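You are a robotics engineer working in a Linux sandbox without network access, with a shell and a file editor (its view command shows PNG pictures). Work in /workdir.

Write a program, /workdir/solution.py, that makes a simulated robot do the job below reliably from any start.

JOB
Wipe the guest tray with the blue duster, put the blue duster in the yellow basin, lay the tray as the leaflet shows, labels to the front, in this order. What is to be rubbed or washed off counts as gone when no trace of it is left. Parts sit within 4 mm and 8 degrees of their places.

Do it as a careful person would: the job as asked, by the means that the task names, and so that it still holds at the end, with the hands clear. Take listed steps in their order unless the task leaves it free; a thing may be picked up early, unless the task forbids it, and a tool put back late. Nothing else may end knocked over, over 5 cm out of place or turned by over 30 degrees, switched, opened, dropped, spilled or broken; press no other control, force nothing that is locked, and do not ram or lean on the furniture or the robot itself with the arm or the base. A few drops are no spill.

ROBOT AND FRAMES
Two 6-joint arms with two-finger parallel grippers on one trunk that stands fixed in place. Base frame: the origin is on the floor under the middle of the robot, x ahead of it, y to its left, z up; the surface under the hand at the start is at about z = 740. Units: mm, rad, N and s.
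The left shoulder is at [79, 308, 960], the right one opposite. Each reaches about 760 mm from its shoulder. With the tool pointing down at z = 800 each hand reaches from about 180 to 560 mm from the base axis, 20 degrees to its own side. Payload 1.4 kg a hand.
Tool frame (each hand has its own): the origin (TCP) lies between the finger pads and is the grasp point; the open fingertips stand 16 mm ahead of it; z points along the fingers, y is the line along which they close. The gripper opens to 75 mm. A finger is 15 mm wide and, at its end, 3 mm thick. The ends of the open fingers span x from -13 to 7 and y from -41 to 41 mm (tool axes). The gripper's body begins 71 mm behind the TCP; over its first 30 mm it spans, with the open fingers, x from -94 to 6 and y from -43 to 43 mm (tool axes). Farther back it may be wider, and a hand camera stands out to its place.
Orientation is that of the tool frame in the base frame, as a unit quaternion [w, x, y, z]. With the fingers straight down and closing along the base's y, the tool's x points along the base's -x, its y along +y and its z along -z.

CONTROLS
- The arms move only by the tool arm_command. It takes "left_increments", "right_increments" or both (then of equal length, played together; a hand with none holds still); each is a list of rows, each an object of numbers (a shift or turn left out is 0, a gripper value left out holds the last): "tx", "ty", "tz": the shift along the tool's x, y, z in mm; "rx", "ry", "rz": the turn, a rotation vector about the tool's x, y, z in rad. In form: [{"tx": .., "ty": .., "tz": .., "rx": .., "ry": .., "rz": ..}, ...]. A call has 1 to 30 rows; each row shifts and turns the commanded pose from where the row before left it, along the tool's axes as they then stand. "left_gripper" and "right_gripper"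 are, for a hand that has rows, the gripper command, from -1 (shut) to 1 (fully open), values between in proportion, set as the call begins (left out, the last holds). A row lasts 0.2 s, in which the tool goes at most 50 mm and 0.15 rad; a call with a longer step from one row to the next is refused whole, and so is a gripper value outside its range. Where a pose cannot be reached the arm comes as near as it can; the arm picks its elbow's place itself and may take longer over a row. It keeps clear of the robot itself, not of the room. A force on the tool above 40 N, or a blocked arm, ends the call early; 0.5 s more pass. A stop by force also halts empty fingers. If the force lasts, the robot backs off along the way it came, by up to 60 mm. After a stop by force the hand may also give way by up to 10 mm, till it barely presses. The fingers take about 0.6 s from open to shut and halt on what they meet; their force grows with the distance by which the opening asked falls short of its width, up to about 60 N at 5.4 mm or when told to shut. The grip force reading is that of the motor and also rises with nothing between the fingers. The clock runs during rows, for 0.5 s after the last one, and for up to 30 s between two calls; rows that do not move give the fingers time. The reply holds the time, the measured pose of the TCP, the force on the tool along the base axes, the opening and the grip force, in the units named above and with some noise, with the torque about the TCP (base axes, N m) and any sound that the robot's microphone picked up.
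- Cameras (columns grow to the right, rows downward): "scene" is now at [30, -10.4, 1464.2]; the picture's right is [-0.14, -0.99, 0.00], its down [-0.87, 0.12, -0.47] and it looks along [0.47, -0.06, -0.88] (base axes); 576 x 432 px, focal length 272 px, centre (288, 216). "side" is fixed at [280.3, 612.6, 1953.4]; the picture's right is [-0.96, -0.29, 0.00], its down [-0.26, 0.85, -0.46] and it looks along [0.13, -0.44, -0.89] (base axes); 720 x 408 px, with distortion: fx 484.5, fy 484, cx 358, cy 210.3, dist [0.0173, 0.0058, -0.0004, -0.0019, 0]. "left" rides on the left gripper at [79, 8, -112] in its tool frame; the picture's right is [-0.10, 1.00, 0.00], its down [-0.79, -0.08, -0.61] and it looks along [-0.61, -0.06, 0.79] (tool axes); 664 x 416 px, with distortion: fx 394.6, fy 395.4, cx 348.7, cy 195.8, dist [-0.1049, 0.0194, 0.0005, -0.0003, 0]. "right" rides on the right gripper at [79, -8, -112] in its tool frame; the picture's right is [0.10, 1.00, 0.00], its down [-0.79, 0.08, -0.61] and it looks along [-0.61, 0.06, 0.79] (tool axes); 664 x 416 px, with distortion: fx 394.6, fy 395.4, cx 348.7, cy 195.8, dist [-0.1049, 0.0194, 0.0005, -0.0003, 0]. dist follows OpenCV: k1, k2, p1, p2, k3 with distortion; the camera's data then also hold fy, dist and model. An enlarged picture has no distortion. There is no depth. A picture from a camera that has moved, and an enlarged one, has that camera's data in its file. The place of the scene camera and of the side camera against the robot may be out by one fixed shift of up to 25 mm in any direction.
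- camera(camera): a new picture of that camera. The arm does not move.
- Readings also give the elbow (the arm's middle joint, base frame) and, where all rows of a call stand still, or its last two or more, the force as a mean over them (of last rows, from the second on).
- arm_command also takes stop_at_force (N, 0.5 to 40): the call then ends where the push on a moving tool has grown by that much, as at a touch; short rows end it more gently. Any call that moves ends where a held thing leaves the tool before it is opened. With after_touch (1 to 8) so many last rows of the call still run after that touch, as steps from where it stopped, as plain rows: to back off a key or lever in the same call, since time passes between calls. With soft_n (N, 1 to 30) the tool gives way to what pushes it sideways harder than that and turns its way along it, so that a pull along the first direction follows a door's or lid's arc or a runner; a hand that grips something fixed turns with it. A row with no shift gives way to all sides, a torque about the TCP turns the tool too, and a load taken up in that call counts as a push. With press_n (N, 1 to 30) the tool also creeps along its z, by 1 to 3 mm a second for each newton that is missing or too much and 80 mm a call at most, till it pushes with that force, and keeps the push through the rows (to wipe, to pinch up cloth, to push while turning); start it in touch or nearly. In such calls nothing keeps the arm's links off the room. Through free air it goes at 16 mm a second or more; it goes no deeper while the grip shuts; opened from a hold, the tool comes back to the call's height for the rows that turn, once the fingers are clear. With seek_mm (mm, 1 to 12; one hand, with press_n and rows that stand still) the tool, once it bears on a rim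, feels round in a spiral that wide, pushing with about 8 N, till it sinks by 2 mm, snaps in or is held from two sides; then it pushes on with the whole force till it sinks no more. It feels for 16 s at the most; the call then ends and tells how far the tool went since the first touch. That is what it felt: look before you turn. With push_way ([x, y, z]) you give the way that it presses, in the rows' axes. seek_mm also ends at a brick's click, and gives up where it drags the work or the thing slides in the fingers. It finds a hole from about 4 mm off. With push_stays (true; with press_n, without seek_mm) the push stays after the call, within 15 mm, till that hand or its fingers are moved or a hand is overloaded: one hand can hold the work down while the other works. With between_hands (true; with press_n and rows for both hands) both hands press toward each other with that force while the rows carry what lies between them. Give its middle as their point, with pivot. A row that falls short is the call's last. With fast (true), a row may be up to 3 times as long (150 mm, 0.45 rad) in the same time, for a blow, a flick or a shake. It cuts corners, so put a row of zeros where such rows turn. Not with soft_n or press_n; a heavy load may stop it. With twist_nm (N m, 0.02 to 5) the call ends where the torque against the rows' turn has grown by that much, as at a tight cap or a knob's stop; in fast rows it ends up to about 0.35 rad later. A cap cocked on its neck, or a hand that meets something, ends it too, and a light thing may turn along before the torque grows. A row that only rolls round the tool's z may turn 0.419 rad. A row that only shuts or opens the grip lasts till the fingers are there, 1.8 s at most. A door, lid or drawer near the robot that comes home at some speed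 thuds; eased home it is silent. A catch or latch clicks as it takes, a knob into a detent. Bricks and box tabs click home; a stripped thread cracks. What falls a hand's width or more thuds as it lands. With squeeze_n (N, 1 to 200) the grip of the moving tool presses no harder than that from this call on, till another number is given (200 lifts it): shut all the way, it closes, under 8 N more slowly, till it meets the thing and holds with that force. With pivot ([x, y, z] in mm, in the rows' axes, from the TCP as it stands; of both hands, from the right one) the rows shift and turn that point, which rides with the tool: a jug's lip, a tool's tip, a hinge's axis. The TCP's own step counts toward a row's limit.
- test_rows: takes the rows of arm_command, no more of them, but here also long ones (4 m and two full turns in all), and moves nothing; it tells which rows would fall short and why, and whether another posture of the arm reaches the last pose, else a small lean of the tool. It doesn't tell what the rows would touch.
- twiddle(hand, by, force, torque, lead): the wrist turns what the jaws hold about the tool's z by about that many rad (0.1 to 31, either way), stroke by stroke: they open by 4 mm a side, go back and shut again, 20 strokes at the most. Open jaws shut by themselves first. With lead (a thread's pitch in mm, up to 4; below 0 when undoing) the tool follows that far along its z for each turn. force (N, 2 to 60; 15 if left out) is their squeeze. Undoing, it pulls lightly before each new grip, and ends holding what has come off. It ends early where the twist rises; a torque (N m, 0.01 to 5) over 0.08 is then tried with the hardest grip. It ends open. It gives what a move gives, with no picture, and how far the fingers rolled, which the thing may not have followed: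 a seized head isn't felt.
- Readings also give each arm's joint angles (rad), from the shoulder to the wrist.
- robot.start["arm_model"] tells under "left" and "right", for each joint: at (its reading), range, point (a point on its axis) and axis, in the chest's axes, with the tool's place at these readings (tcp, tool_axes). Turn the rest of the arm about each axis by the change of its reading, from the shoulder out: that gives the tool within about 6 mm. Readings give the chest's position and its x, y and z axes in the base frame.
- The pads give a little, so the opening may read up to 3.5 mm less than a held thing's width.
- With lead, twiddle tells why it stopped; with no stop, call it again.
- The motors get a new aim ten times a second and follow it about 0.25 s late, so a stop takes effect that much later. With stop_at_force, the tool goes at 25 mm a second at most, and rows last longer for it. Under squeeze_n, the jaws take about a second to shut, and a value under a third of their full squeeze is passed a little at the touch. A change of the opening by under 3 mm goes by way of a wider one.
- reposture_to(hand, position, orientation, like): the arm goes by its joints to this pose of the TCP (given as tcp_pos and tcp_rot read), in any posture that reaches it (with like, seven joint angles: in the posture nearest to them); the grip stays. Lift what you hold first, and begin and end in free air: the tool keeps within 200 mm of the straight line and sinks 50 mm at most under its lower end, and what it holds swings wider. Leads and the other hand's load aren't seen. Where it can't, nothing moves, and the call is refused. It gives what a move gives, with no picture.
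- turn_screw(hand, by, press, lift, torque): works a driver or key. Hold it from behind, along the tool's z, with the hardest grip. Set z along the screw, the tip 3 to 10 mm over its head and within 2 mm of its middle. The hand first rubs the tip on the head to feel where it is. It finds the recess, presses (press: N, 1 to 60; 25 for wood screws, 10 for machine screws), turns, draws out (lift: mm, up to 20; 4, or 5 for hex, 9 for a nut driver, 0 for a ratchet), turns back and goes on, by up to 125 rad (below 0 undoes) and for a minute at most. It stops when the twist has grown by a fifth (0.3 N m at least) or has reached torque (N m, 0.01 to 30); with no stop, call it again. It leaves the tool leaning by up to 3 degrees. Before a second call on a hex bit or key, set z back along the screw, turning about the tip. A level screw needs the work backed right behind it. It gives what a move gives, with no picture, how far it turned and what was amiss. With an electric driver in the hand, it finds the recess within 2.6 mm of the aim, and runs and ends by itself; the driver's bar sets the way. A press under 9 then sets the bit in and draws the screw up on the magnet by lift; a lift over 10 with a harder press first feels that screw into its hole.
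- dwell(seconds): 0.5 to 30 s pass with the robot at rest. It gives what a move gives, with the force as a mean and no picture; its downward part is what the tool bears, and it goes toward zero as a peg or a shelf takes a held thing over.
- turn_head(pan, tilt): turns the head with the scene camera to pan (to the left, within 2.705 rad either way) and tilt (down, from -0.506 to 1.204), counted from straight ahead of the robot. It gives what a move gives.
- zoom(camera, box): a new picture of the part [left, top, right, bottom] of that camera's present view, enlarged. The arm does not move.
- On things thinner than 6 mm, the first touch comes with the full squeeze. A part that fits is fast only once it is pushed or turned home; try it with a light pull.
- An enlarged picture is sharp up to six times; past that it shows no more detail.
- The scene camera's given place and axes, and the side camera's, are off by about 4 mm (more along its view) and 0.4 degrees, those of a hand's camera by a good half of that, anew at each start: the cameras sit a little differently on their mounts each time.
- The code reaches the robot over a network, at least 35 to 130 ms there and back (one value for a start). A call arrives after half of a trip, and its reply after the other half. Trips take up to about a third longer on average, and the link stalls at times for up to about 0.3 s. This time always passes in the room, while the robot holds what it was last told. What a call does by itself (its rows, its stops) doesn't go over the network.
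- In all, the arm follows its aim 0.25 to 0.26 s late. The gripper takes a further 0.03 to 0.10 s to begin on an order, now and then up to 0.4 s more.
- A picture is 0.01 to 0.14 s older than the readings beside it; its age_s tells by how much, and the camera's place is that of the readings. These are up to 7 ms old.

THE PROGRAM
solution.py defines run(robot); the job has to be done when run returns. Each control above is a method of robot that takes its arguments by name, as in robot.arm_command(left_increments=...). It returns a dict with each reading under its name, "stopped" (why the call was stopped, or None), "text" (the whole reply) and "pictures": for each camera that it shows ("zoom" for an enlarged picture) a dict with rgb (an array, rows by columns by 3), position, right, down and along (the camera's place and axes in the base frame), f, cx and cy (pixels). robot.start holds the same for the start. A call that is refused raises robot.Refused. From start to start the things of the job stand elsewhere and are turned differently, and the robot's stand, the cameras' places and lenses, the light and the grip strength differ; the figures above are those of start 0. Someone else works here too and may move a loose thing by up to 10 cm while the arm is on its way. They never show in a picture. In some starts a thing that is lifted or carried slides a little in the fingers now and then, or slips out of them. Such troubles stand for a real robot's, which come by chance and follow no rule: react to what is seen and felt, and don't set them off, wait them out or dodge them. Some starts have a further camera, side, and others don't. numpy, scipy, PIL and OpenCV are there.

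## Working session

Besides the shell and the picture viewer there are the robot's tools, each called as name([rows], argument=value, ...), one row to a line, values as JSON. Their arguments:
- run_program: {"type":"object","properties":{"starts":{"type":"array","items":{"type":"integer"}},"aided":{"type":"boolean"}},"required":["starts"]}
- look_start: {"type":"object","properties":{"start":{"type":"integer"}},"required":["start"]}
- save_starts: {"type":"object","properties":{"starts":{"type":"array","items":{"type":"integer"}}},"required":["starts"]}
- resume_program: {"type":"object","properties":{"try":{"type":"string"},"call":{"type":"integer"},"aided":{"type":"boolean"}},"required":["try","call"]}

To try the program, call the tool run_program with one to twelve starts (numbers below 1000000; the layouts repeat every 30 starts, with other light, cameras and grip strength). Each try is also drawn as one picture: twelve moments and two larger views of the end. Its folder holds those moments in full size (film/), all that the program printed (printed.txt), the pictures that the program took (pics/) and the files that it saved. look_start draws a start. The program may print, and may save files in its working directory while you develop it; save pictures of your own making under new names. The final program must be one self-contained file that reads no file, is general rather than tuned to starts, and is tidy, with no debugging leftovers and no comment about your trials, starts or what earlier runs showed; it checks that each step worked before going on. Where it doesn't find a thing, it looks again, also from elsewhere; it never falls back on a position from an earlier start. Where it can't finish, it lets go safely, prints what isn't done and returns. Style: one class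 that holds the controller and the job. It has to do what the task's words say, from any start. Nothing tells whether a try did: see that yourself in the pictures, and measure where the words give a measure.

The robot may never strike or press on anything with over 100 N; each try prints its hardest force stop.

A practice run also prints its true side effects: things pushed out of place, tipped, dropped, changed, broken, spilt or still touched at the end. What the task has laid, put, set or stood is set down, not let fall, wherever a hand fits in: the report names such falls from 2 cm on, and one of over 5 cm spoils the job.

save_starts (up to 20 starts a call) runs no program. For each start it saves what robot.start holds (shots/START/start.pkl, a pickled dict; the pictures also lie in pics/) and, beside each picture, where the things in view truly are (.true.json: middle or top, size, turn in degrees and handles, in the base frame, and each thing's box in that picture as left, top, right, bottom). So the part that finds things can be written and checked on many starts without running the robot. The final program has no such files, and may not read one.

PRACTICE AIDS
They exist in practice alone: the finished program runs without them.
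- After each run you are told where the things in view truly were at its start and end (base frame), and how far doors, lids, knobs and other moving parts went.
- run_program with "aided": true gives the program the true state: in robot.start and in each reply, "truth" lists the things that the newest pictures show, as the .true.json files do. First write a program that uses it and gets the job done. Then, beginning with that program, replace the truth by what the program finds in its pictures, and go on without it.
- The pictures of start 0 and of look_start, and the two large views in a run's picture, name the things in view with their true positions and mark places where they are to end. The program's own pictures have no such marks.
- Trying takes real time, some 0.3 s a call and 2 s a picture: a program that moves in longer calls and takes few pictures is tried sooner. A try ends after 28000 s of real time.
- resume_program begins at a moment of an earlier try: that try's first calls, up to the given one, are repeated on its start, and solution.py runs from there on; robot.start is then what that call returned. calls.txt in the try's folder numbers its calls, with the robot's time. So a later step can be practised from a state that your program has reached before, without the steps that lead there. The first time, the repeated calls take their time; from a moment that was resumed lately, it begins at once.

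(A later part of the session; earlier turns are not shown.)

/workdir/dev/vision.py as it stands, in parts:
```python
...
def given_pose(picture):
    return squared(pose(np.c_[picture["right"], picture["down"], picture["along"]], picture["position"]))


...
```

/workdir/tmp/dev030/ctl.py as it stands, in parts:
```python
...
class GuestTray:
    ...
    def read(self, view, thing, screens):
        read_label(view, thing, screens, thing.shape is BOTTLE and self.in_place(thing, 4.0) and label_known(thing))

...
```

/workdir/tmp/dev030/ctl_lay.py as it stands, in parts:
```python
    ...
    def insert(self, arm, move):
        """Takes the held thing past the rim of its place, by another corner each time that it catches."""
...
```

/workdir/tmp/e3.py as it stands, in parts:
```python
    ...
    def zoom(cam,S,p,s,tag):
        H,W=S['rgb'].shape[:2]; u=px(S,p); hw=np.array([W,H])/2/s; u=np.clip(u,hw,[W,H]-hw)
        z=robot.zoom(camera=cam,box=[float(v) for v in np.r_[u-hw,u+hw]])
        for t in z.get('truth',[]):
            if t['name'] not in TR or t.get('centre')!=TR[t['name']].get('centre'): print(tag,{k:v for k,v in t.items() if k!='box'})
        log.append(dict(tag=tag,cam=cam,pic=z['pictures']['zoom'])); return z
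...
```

```bash
cd /workdir; cat tmp/endpics.py; sed -n '/def survey/,/def search/p' dev/ctl.py | head -120; cat dev/ctl_wipe.py
```

```text
# endpics.py RUN starts : the tray in the last head picture of each start
from views import *
run=sys.argv[1]; tiles=[]
for s in sys.argv[2:]:
    v,W,m,st=load_view(sorted(glob.glob(f'/workdir/runs/{run}_start{s}/v*scene.jpg'))[-1])
    px=project(v,apply(W['tray'].T,[0,0,50]))[0]; S=0.72
    M=np.array([[S,0,210-S*px[0]],[0,S,170-S*px[1]]]); im=cv2.warpAffine(v.rgb*190/np.percentile(v.rgb,98),M,(420,340),flags=cv2.INTER_AREA).clip(0,255).astype(np.uint8)
    cv2.putText(im,s,(3,16),0,.6,(255,0,0),2); tiles.append(im)
tiles+=[0*tiles[0]]*(-len(tiles)%3)
cv2.imwrite('/workdir/tmp/a.png',np.vstack([np.hstack(tiles[k:k+3]) for k in range(0,len(tiles),3)])[:,:,::-1])
    def survey(self, view=None):
        """Checks from the head that everything is where it is thought to be, and finds what is not."""
        if view is None:
            for arm in self.arms:
                self.park(arm)
            view = self.overview()
        for arm in (arm for arm in self.arms if arm.held):
            view.blinds += [Record(T=np.eye(4), shape=arm_shape(arm.side, true_joints(arm))),
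                            Record(T=true_tool(arm), shape=hand_shape(arm.gap)),
                            Record(T=true_tool(arm) @ arm.grip, shape=arm.held.shape)]
        self.disturbed = False
        for thing in self.standing(self.duster):
            self.check(view, thing)
        for part in self.missing(self.parts):
            if part.tries and part.holder.T is not None:
                self.confirm(view, part, home_pose(part))
        self.find_missing(view, SEARCH_AREA)
        for part in self.parts:
            if part.tries and part.T is not None and upright(part.T) and self.missing([part.holder]):
                below = flat(*part.T[:2, 3], support_level(middle_of(part), self.standing()), heading(part.T))
                if self.confirm(view, part.holder, below @ inv(flat(*part.spot, 0))):
                    part.T = shifted(below, part.holder.shape.floor * UP)
        if not any(arm.held is self.duster for arm in self.arms):
            self.duster.T = find_duster(view, self.standing())
        return view

    def confirm(self, view, thing, T):
        """Gives a missing thing the pose at which it is suspected, if the picture bears that out."""
        result = fit_level(view, Record(shape=thing.shape, T=T), self.standing() + view.blinds, 2.0)
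        if result.count > 25 and result.support > 0.75 * thing.shape.crisp:
            thing.T, thing.doubt = result.motion @ T, 2.5
        return thing.T is not None

    def check(self, view, thing):
        """Compares a thing's pose with the head's picture, which on the tray counts as much as one from a hand."""
        screens = self.standing() + view.blinds
        result = refit(view, thing, screens, 0.7 if thing is self.tray else 2.5)
        if result.count < 25:
            return
        if result.support > (0.85 if thing is self.tray else 0.55) * thing.shape.crisp:
            self.read(Record(**{**vars(view), "T": inv(result.motion) @ view.T}), thing, screens)
            change = between(thing.T, result.motion @ thing.T)
            moved = np.linalg.norm(change[:3]) + abs(change[5]) * thing.shape.radius / 2
            exact = thing.holder and thing.shape is not GLASS and self.in_place(thing, 3.0)
            if moved > (1.2 if thing is self.tray else 3.0 if exact else 4.0):
                self.correct(thing, result.motion, 2.5)
            elif exact:
                self.correct(thing, twist(change / 2, thing.T[:3, 3]), max(thing.doubt, moved / 2))
            elif moved > 2.0:
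                self.unsettle(thing)
        elif thing is self.tray:
            self.follow_tray(view, result)
        elif thing.shape is LEAFLET:
            find_leaflet(view, thing)
        else:
            forget(thing)

    def follow_tray(self, view, unmoved):
        """Finds the tray anew, and takes that over if it shows better there than in the fit where it was."""
        trial = Record(shape=TRAY, T=None)
        find_tray(Record(**vars(view)), colour_maps(view), trial)
        result = trial.T is not None and fit_level(view, trial, self.standing(self.tray) + view.blinds, 1.5)
        if result and outweighs(result, unmoved, TRAY, 0.08):
            T = result.motion @ trial.T
            turn = wrap(heading(T) - heading(self.tray.T), np.pi)
            self.correct(self.tray, flat(*T[:3, 3], heading(self.tray.T) + turn) @ inv(self.tray.T), 2.5)

    def missing(self, things):
        return [thing for thing in things if thing.T is None and not any(thing is arm.held for arm in self.arms)]

    def find_missing(self, view, area):
        maps = self.missing([self.basin] + self.parts) and colour_maps(view, self.standing() + view.blinds)
        for sought in (self.missing([self.basin]), self.missing(self.parts)):
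            find(view, maps, sought, self.standing() if self.duster_in_basin() else self.standing(self.duster), area)
            for thing in (thing for thing in sought if thing.T is not None):
                read_label(view, thing, self.standing() + view.blinds)

    def search(self):

    # ------------------------------------------------------------ wiping

    def move_duster(self, arm, targets):
        """Lays the duster, which the arm holds, down at one of these poses."""
        move = best_place(arm, DUSTER, self.in_hand(arm), targets, self.obstacles(), False)
        if move:
            move.release = 55.0
            self.put(move)

    def fetch_duster(self, arm):
        """Gets the duster into this hand, by way of the tray if only the other arm reaches it."""
        other = self.arms[arm is self.arms[0]]
        for _ in range(8):
            if self.disturbed or self.missing([self.duster]):
                self.survey()
            if arm.held:
                return True
            if other.held:
                spots = apply(self.tray.T, level_grid(((-90, 91), (-45, 46)), 15, TRAY.floor).reshape(-1, 3))
                spot = spots[np.maximum(radius_from(arm, spots), radius_from(other, spots)).argmin()]
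                self.move_duster(other, flat(*spot, heading(self.tray.T) + np.arange(24) * np.pi / 12))
                self.disturbed = True
                continue
            for hand in (arm, other) if self.duster.T is not None else ():
                picks = pick_options(hand, self.duster, self.obstacles(self.duster))
                if picks.costs.min(initial=np.inf) < (3 if hand is arm else np.inf):
                    spins = np.abs(readings_for(hand, picks.tools)[:, 5])
                    self.take(self.duster, move_with(hand, picks, np.argmin(picks.costs + 0.2 * spins)))
                    break
        return False

    def rub(self, arm, patch, R):
        """Rubs over a patch of the tray with the duster, and tells whether that went through."""
        def tools(corners, press):
            return pose(R, apply(self.tray.T, np.c_[corners, np.full(len(corners), RUB_LEVEL - press)]))

        corners = strokes(patch)
        if not self.travel(arm, readings_for(arm, tools(corners, -28)[0])):
            self.still_holds(arm)
            return False
        view = self.look(arm)
        if view.clarity.get("tray", 1.0) < 0.4 or np.linalg.norm(view.agreement.step[:3]) > 6:
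            self.rise(arm)
            before = self.tray.T
            self.survey()
            if np.linalg.norm(between(before, self.tray.T)[:3]) > 3:
                return False
            self.travel(arm, readings_for(arm, tools(corners, -28)[0]))
        poses = np.vstack([tools(corners[:1], -28), tools(corners, RUB_PRESS)])
        legs = [reachable_part(arm, tool_line(a, b, 10.0, 0.1)) for a, b in zip(poses, poses[1:])]
        finished = self.follow(arm, legs, 120.0, free=False)
        return self.still_holds(arm) and finished

    def rub_all(self, patches):
        """Shares the patches out between the arms; the one nearer to the basin begins."""
        for patch in patches:
            corners = np.array([[x, y, RUB_LEVEL] for x in np.linspace(patch.low[0], patch.high[0], 4)
                                for y in np.linspace(patch.low[1], patch.high[1], 4)])
            patch.plans = [plan_rub(arm, apply(self.tray.T, corners), self.obstacles(self.duster)) for arm in self.arms]
        first = int(nearest(self.arms, self.basin.T[:3, 3]) is self.arms[1])
        for patch in patches:
            patch.hand = first if patch.plans[first].cost < patch.plans[1 - first].cost + 0.7 else 1 - first
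        for patch in sorted(patches, key=lambda patch: patch.hand != first):
            arm, plan = self.arms[patch.hand], patch.plans[patch.hand]
            for _ in range(3 if np.isfinite(plan.cost) else 0):
                if self.fetch_duster(arm) and self.rub(arm, patch, plan.R):
                    break

    def duster_in_basin(self):
        if self.duster.T is None or self.basin.T is None or any(arm.held is self.duster for arm in self.arms):
            return False
        return (np.abs(apply(inv(self.basin.T), self.duster.T[:3, 3])[:2]) < 25).all()

    def stow_duster(self):
        """Puts the duster in the basin, and tells whether the head sees it there."""
        for _ in range(5):
            arm = self.basin.T is not None and nearest(self.arms, self.basin.T[:3, 3])
            if arm and self.fetch_duster(arm) and self.basin.T is not None:
                self.move_duster(arm, self.basin.T @ flat(0, 0, BASIN.floor, np.arange(4) * np.pi / 2))
            self.survey()
            if self.duster_in_basin():
                return True
        return False

    def marks(self):
        view = self.overview(apply(self.tray.T, TRAY.skin[:, :3]))
        return find_marks(view, self.tray, self.obstacles())

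    def wipe(self):
        """Wipes the whole floor of the tray, then whatever still shows, and puts the duster away."""
        marks = self.marks()
        patches = [patch_around(np.array([x, y]), np.array([48.0, 46.0]), 1)
                   for x, y in ((90, -40), (90, 40), (0, 40), (0, -40), (-90, -40), (-90, 40))]
        patches += patches_for(marks[marks[:, 2] > 0.25])
        for _ in range(5):
            self.rub_all(patches)
            if not self.stow_duster():
                return False
            patches = patches_for(self.marks())
            if not patches:
                return True
        return False
```

```bash
cd /workdir; cat > tmp/fin.py <<'E'
# fin.py RUN mode starts : mode end = tray in the last head mosaic, wipe = tray before / after the wipe
import sys,glob,json,cv2,numpy as np,re
sys.path.insert(0,'/workdir/tmp')
run,mode=sys.argv[1:3]
D=__import__('end'+run).D
def groups(s):
    G=[];last=None
    for f in sorted(glob.glob(f'/workdir/runs/{run}_start{s}/pics/*zoom.json'),key=lambda f:int(f.split('/')[-1].split('_')[0])):
        j=json.load(open(f)); n=int(f.split('/')[-1].split('_')[0]); j['file']=f[:-4]+'png'
        if j['position'][2]<1400: continue
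        if G and n==last+1 and abs(G[-1][0]['f']-j['f'])<1 and not any(k['cx']==j['cx'] and k['cy']==j['cy'] for k in G[-1]): G[-1].append(j)
        else: G.append([j])
        last=n
    return G
def stitch(g):
    cx=max(j['cx'] for j in g); cy=max(j['cy'] for j in g); ims=[cv2.imread(j['file']) for j in g]
    W=int(max(cx-j['cx']+i.shape[1] for j,i in zip(g,ims)))+1; H=int(max(cy-j['cy']+i.shape[0] for j,i in zip(g,ims)))+1
    M=np.zeros((H,W,3),np.uint8)
    for j,i in zip(g,ims):
        x,y=int(round(cx-j['cx'])),int(round(cy-j['cy'])); M[y:y+i.shape[0],x:x+i.shape[1]]=i
    j=g[0]
    def pr(P):
        d=np.array(P,float)-np.array(j['position'])+[0,0,18]; z=d@np.array(j['along'])
        return np.stack([cx+j['f']*(d@np.array(j['right']))/z,cy+j['f']*(d@np.array(j['down']))/z],-1)
    return M,pr
tiles=[]
for s in sys.argv[3:]:
    G=groups(s); t=[float(v) for v in D[int(s)].split(';')[0].split()]
    if mode=='end':
        M,pr=stitch([g for g in G if len(g)>=12][-1]); px=pr([t[0],t[1],790]); S=0.95
        im=cv2.warpAffine(M,np.array([[S,0,210-S*px[0]],[0,S,170-S*px[1]]]),(420,340),flags=cv2.INTER_CUBIC)
        im=(im*(215/np.percentile(im,98))).clip(0,255).astype(np.uint8); cv2.putText(im,s,(3,16),0,.6,(0,0,255),2); tiles.append(im)
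    else:
        f0=G[0][0]['f']; Z=[g for g in G if g[0]['f']>1.15*f0]
        print(s,[(len(g),round(g[0]['f']),g[0]['file'].split('/')[-1][:4]) for g in Z])
        for g in (Z[0],Z[-1]):
            M,pr=stitch(g); a=np.radians(t[2]); R=np.array([[np.cos(a),-np.sin(a)],[np.sin(a),np.cos(a)]])
            c=np.array([[-195,145],[195,145],[195,-145],[-195,-145]])@R.T+t[:2]
            H=cv2.getPerspectiveTransform(np.float32(pr(np.c_[c,np.full(4,744)])),np.float32([[0,0],[780,0],[780,580],[0,580]]))
            im=cv2.resize(cv2.warpPerspective(M,H,(780,580),flags=cv2.INTER_CUBIC),(430,320),interpolation=cv2.INTER_AREA).astype(float)
            im=((im/np.median(im,(0,1))-1)*420+205).clip(0,255).astype(np.uint8); cv2.putText(im,s,(3,16),0,.6,(0,0,255),2); tiles.append(im)
n=3 if mode=='end' else 4
tiles+=[0*tiles[0]]*(-len(tiles)%n)
cv2.imwrite('/workdir/tmp/'+('a' if mode=='end' else 'b')+'.png',np.vstack([np.hstack(tiles[k:k+n]) for k in range(0,len(tiles),n)]))
E
python3 tmp/fin.py 030 end $(seq 124 135); python3 tmp/fin.py 030 wipe $(seq 124 129); cp tmp/b.png tmp/c.png;  python3 tmp/fin.py 030 wipe $(seq 130 135)
```

```text
124 []
130 []Traceback (most recent call last):
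  File "/workdir/tmp/fin.py", line 36, in <module>
    for g in (Z[0],Z[-1]):
              ~^^^
IndexError: list index out of range
Traceback (most recent call last):
  File "/workdir/tmp/fin.py", line 36, in <module>
    for g in (Z[0],Z[-1]):
              ~^^^
IndexError: list index out of range
```

View /workdir/tmp/a.png

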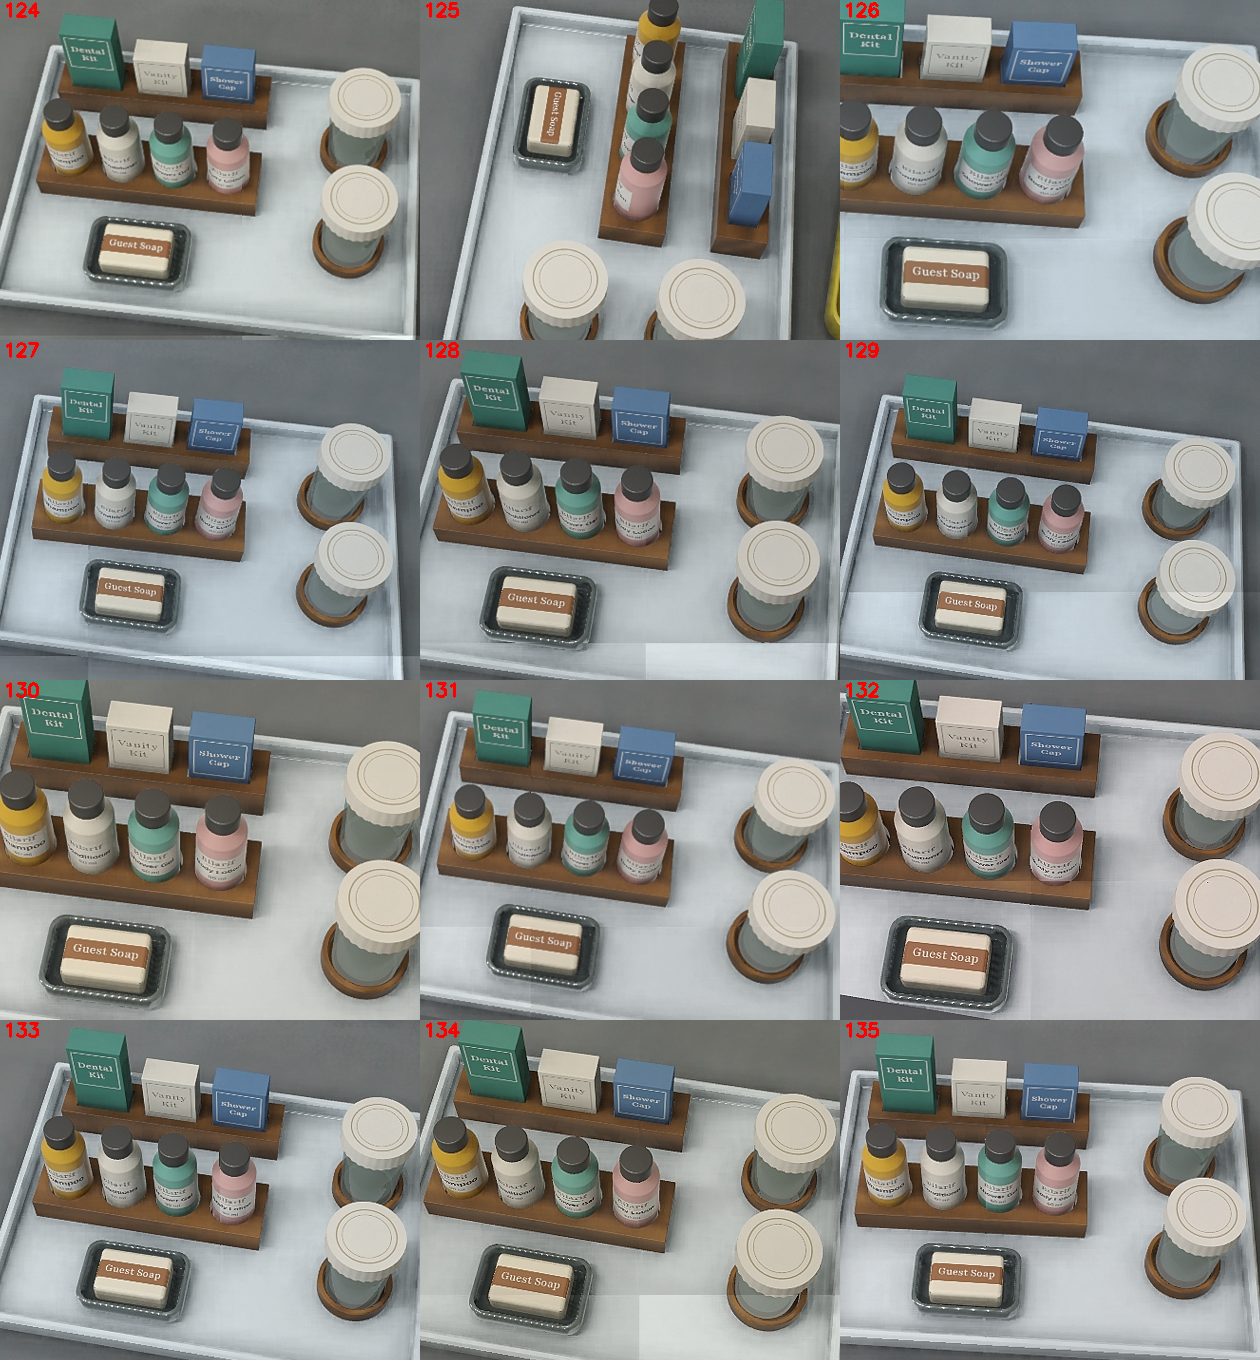

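View /workdir/tmp/c.png

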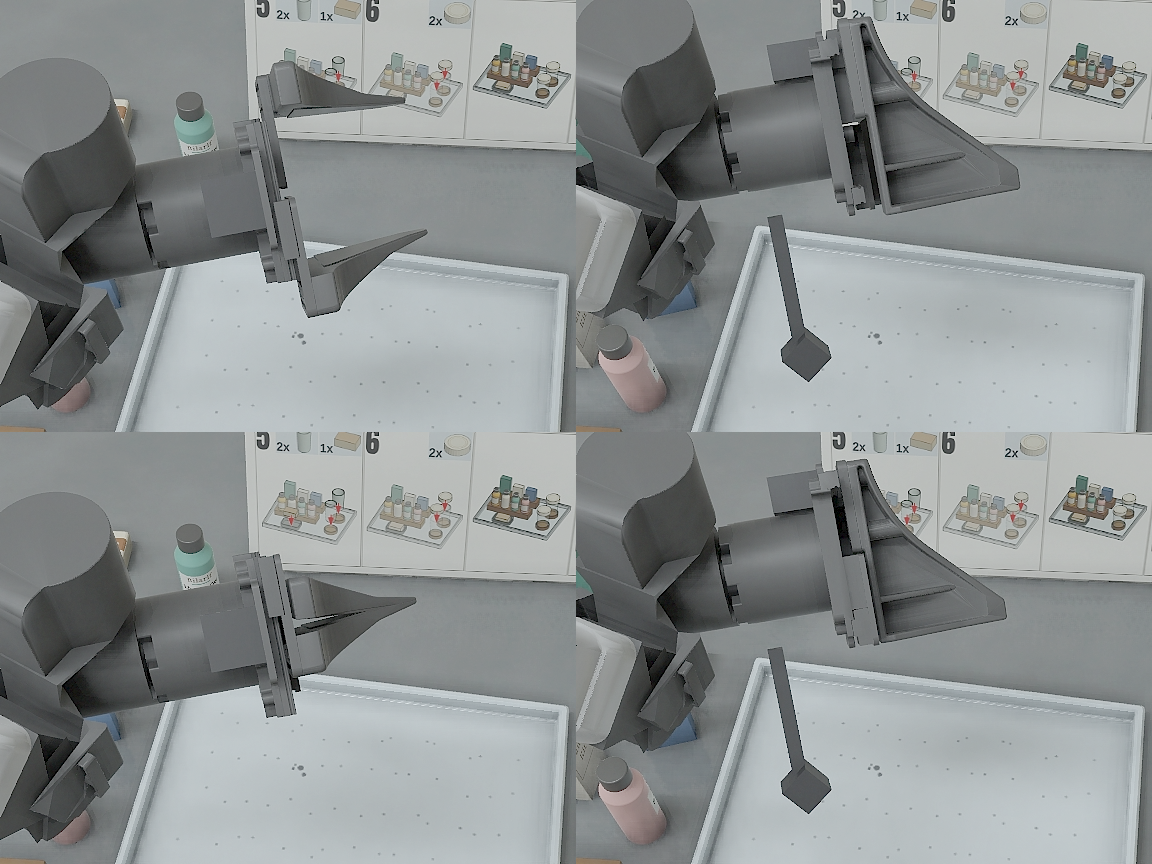

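View /workdir/tmp/b.png

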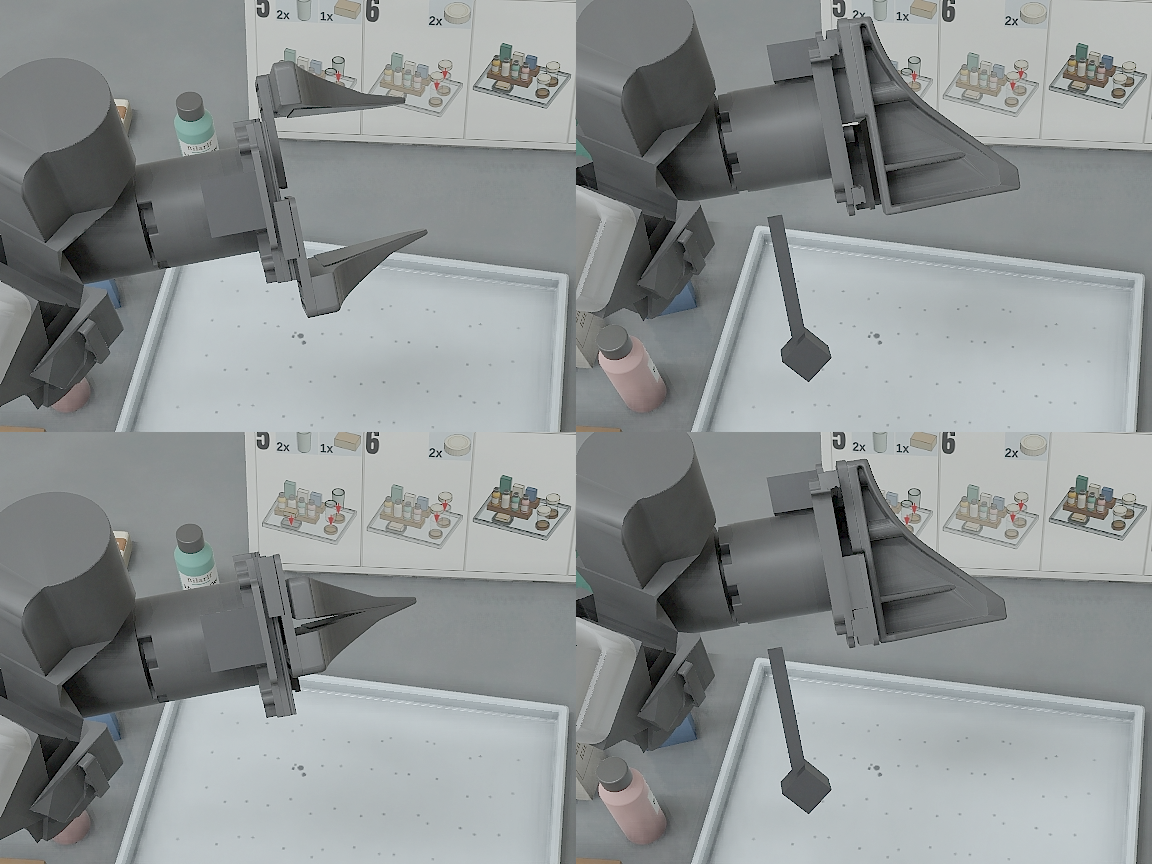

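```bash
cd /workdir; rm tmp/b.png tmp/c.png; sed -i "s/f0=G\[0\]\[0\]\['f'\]; Z=\[g for g in G if g\[0\]\['f'\]>1.15\*f0\]/Z=[g for g in G if len(g)<12]/" tmp/fin.py; python3 tmp/fin.py 030 wipe $(seq 124 129); cp tmp/b.png tmp/c.png;  python3 tmp/fin.py 030 wipe $(seq 130 135)
```

```text
124 []
130 [(6, 1136, '121_'), (6, 1136, '128_'), (10, 1136, '285_'), (2, 1136, '296_')]
131 []Traceback (most recent call last):
  File "/workdir/tmp/fin.py", line 36, in <module>
    for g in (Z[0],Z[-1]):
              ~^^^
IndexError: list index out of range
cp: cannot stat 'tmp/b.png': No such file or directory
/workdir/tmp/fin.py:41: RuntimeWarning: divide by zero encountered in divide
  im=((im/np.median(im,(0,1))-1)*420+205).clip(0,255).astype(np.uint8); cv2.putText(im,s,(3,16),0,.6,(0,0,255),2); tiles.append(im)
/workdir/tmp/fin.py:41: RuntimeWarning: invalid value encountered in divide
  im=((im/np.median(im,(0,1))-1)*420+205).clip(0,255).astype(np.uint8); cv2.putText(im,s,(3,16),0,.6,(0,0,255),2); tiles.append(im)
/workdir/tmp/fin.py:41: RuntimeWarning: invalid value encountered in cast
  im=((im/np.median(im,(0,1))-1)*420+205).clip(0,255).astype(np.uint8); cv2.putText(im,s,(3,16),0,.6,(0,0,255),2); tiles.append(im)
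Traceback (most recent call last):
  File "/workdir/tmp/fin.py", line 36, in <module>
    for g in (Z[0],Z[-1]):
              ~^^^
IndexError: list index out of range
```

```bash
cd /workdir; sed -n '/def overview/,/def first_survey/p' dev/ctl.py | head -60; cat dev/cloth.py; python3 - <<'E'
import glob,json
for s in (124,131):
    out=[]
    for f in sorted(glob.glob(f'/workdir/runs/030_start{s}/pics/*zoom.json'),key=lambda f:int(f.split('/')[-1].split('_')[0]))[:110]:
        j=json.load(open(f)); 
        out.append(f.split('/')[-1].split('_')[0]+('H' if j['position'][2]>1400 else ''))
    print(s,' '.join(out), len(glob.glob(f'/workdir/runs/030_start{s}/pics/*.png')))
E
```

```text
    def overview(self, points=None):
        """An enlarged picture from the head, put together from tiles, of these points or the table."""
        size, tile = np.array(self.head.rgb.shape[1::-1]), np.array([144, 108])
        low, high = np.array([0, 45]), np.array([size[0], 369])
        if points is not None:
            pixels = np.clip(project(self.head, points)[0], 0, size)
            low, high = pixels.min(0), pixels.max(0)
        counts = np.maximum(np.ceil((high - low) / tile), 1).astype(int)
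        corner = np.clip((low + high - counts * tile) // 2, 0, size - counts * tile).astype(int)
        boxes = [[np.r_[corner + tile * (i, j), corner + tile * (i + 1, j + 1)].tolist() for i in range(counts[0])]
                 for j in range(counts[1])]
        tiles = [[self.robot.zoom(camera="scene", box=each)["pictures"]["zoom"] for each in row] for row in boxes]
        rgb = np.vstack([np.hstack([picture["rgb"] for picture in row]) for row in tiles])
        return make_view({**tiles[0][0], "rgb": rgb}, self.head.T)

    def look(self, arm, sought=None):
        """A picture from the hand. It is placed by the things in it, and corrects their poses in turn.

        Its clarity tells, by name, how well each thing in view showed. If one is plainly not there,
        the table counts as disturbed until the next survey.
        """
        rows, columns = self.robot.start["pictures"][arm.name]["rgb"].shape[:2]
        view = make_view(self.robot.zoom(camera=arm.name, box=[0, 0, columns, rows])["pictures"]["zoom"], None)
        view.blinds.append(Record(T=true_tool(arm), shape=hand_shape(arm.gap)))
        view.screens, view.clarity = self.standing() + view.blinds, {}
        if arm.held is not None:
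            view.screens.append(Record(T=true_tool(arm) @ arm.grip, shape=arm.held.shape))
        landmarks = self.standing(self.duster, self.leaflet)
        view.agreement = locate_camera(arm, view, landmarks)
        for thing, own in zip(landmarks, view.agreement.each):
            outlook = view.T[:3, 3] - middle_of(thing)
            if own.count > 20 and (thing is sought or outlook[2] > 0.3 * np.linalg.norm(outlook)):
                view.clarity[thing.name] = self.update(view, thing, own, thing is sought)
                if view.clarity[thing.name] < 0.25 and own.count > 45 and arm.calibrated and thing.alarms < 2:
                    thing.alarms += 1
                    self.disturbed = True
        return view

    def update(self, view, thing, own, sought):
        """Takes over a thing's own fit, or a wider one if that is better; tells how clearly the thing showed."""
        shape, placed = thing.shape, view.agreement.placed
        clear = own.support > 0.55 * shape.crisp
        if thing is not self.tray and clear and placed:
            self.correct(thing, own.T @ inv(thing.T), max(own.doubt, 0.6))
        plain = own.count > 45 and not any(arm.held for arm in self.arms)
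        weak = not clear and (sought or plain) or sought and own.support < 0.85 and shape.radius > 90
        if thing is not self.tray and weak and (placed or view.agreement.count < 2 * own.count):
            wider = refit(view, thing, view.screens, 7.0)
            if (wider.count > 0.7 * own.count and wider.support > 0.75 * shape.crisp
                    and outweighs(wider, own, shape, 0.03)):
                self.correct(thing, wider.motion, 2.5)
                own = wider
        if sought and placed and thing.lost_at and thing.holder:
            free = fit_free(view, thing, view.screens, 6.0)
            if free.support > 0.65 * shape.crisp and outweighs(free, own, shape, 0 if leans(thing.T) else 0.12):
                self.correct(thing, free.motion, 2.5)
                own = free
            if own.support > 0.55 * shape.crisp and other_way_up(view, thing, view.screens):
                thing.T = thing.T @ overturned(shape)
        return own.support / shape.crisp


# ---------------------------------------------------------------- the duster and the dirt

FLOOR_HALF = np.array([169.0, 121.0])
RUB_HALF = FLOOR_HALF - 42
RUB_LEVEL, RUB_PRESS = 27.5, 11.0


def deep_blue(colours):
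    red, green, blue = np.moveaxis(np.log(colours + 6), -1, 0)
    return (blue - green > 0.5) & (blue - red > 0.55)


def duster_share(view, duster):
    """How much of what the picture shows of the duster's supposed middle is deep blue."""
    points = apply(duster.T, level_grid(((-30, 31), (-30, 31)), 6, 12).reshape(-1, 3))
    pixels = project(view, points)[0]
    shown = in_frame(view, pixels) & unobstructed(view.T[:3, 3], points, np.full(len(points), id(duster)), view.screens)
    return (deep_blue(sample(view.smooth, pixels[None])[0]) & shown).sum() / max(shown.sum(), 1)


def find_duster(view, known):
    """The pose of the largest deep blue patch that has about the duster's size, or nothing."""
    mask = cv2.morphologyEx(np.uint8(deep_blue(view.smooth)), cv2.MORPH_OPEN, np.ones((5, 5)))
    found = []
    for border in cv2.findContours(mask, cv2.RETR_EXTERNAL, cv2.CHAIN_APPROX_NONE)[0]:
        points = on_level(view, border[:, 0], TABLE + 14)[:, :2].astype(np.float32)
        moments = cv2.moments(points)
        if 2500 < moments["m00"] < 45000:
            middle = np.array([moments["m10"], moments["m01"], TABLE * moments["m00"]]) / moments["m00"]
            yaw = wrap(np.radians(cv2.minAreaRect(points)[2]), np.pi / 2)
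            found.append((moments["m00"], flat(*middle[:2], support_level(middle, known), yaw)))
    return max(found, key=lambda entry: entry[0])[1] if found else None


def find_marks(view, tray, known):
    """Places on the tray's floor, in its own axes, that are darker than all around, and by how much."""
    grid = level_grid(np.c_[-FLOOR_HALF, FLOOR_HALF], 0.7, TRAY.floor)
    points = apply(tray.T, grid.reshape(-1, 3)).reshape(grid.shape)
    light = cv2.GaussianBlur(np.log(sample(view.rgb, project(view, points)[0]).mean(-1) + 5), (0, 0), 1.3)
    depth = cv2.morphologyEx(light, cv2.MORPH_BLACKHAT, np.ones((15, 15)))
    depth -= cv2.medianBlur(cv2.blur(depth, (15, 15)), 5) / 2
    peaks = (depth == cv2.dilate(depth, np.ones((9, 9)))) & (np.abs(grid[..., :2]) < FLOOR_HALF - 16).all(-1)
    peaks &= depth > np.clip(8 * np.median(np.abs(depth)), 0.02, 0.05)
    shown = unobstructed(view.T[:3, 3], points[peaks], np.zeros(peaks.sum()), known)
    return np.c_[grid[peaks][:, :2], depth[peaks]][shown]


def patch_around(middle, half, rounds):
    """A rectangle to rub over, kept so far from the rim that the duster does not push the tray."""
    half = np.minimum(half, RUB_HALF)
    middle = np.clip(middle, half - RUB_HALF, RUB_HALF - half)
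    return Record(low=middle - half, high=middle + half, rounds=rounds)


def patches_for(marks):
    """Patches that cover these marks, with the more rounds the darker the mark."""
    patches = []
    for x, y, depth in marks[np.argsort(-marks[:, 2])]:
        if not any(np.abs(np.clip([x, y], -RUB_HALF, RUB_HALF) - (patch.low + patch.high) / 2).max() < 24
                   for patch in patches):
            patches.append(patch_around(np.array([x, y]), np.array([22.0, 22.0]), 3 + int(12 * depth)))
    return patches


def strokes(patch):
    """The corners of a path that runs to and fro over a patch both ways, and round its edge."""
    (x0, y0), (x1, y1) = patch.low, patch.high
    xs, ys = (np.linspace(a, b, int((b - a) / 32) + 2) for a, b in ((x0, x1), (y0, y1)))
    along = [(x, y) for k, y in enumerate(ys) for x in (x0, x1)[::(-1) ** k]]
    across = [(x, y) for k, x in enumerate(xs) for y in (y1, y0)[::(-1) ** k]]
    return np.array((along + across + [(x1, y0), (x0, y0)]) * patch.rounds)
124 009H 010H 011H 012H 013H 014H 015H 016H 017H 018H 019H 020H 021H 026 028 031 033 036 041 050 060 070 079 087 112 117 120H 121H 122H 123H 124H 125H 126H 127H 128H 129H 130H 131H 136 138 140 142 144 149 157 162 165H 166H 167H 168H 169H 170H 171H 172H 173H 174H 175H 176H 181 183 187 192 194H 195H 196H 197H 198H 199H 200H 201H 202H 203H 204H 205H 206H 210 212 216H 217H 218H 219H 220H 221H 222H 223H 224H 225H 226H 227H 230 232 238 240 244 249 251 253 257 260 262 266 268 270 279H 280H 281H 282H 283H 284H 285H 303
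131 009H 010H 011H 012H 013H 014H 015H 016H 017H 018H 019H 020H 021H 026 028 031 033 036 041 049 057 067 074 082 090 118 122 124H 125H 126H 127H 128H 129H 130H 131H 132H 133H 134H 135H 136H 141 143 145 147 149 154 156 160 166 170 172 179 181 185 187 194H 195H 196H 197H 198H 199H 200H 201H 202H 203H 204H 205H 208 210 217 221 223 225 231 233 235 238 243 245 250 252 255 257 259 264 267 269 273 279 281 292 295H 296H 297H 298H 299H 300H 301H 302H 303H 304H 305H 306H 310 313 315 319 321 326 331 248
```

```bash
cd /workdir; python3 - <<'E'
s=open('tmp/fin.py').read()
s=s.replace("and not any(k['cx']","and abs((G[-1][0]['cx']-j['cx']+288)%576-288)<1 and abs((G[-1][0]['cy']-j['cy']+216)%432-216)<1 and not any(k['cx']")
s=s.replace("Z=[g for g in G if len(g)<12]","Z=[g for g in G if len(g)<=6 and (g[0]['cx'],g[0]['cy']) not in [(k['cx'],k['cy']) for k in G[0]]]")
s=s.replace("n==last+1 and","n<=last+2 and")
open('tmp/fin.py','w').write(s)
E
python3 tmp/fin.py 030 wipe $(seq 124 129); cp tmp/b.png tmp/c.png;  python3 tmp/fin.py 030 wipe $(seq 130 135)
```

```text
124 [(1, 949, '021_'), (1, 949, '206_')]
125 [(2, 1026, '021_'), (2, 1026, '144_')]
126 [(1, 1100, '021_'), (1, 1100, '130_')]
127 [(1, 892, '021_'), (1, 892, '137_')]
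128 [(1, 997, '021_'), (1, 997, '211_')]
129 [(1, 859, '021_'), (1, 859, '139_')]
130 [(1, 1136, '021_'), (1, 1136, '206_')]
131 [(1, 937, '021_'), (1, 937, '136_')]
132 [(1, 1072, '114_'), (1, 1072, '269_')]
133 [(1, 1003, '021_'), (1, 1003, '205_')]
134 [(1, 1008, '021_'), (1, 1008, '137_')]
135 [(1, 996, '021_'), (1, 996, '140_')]
```

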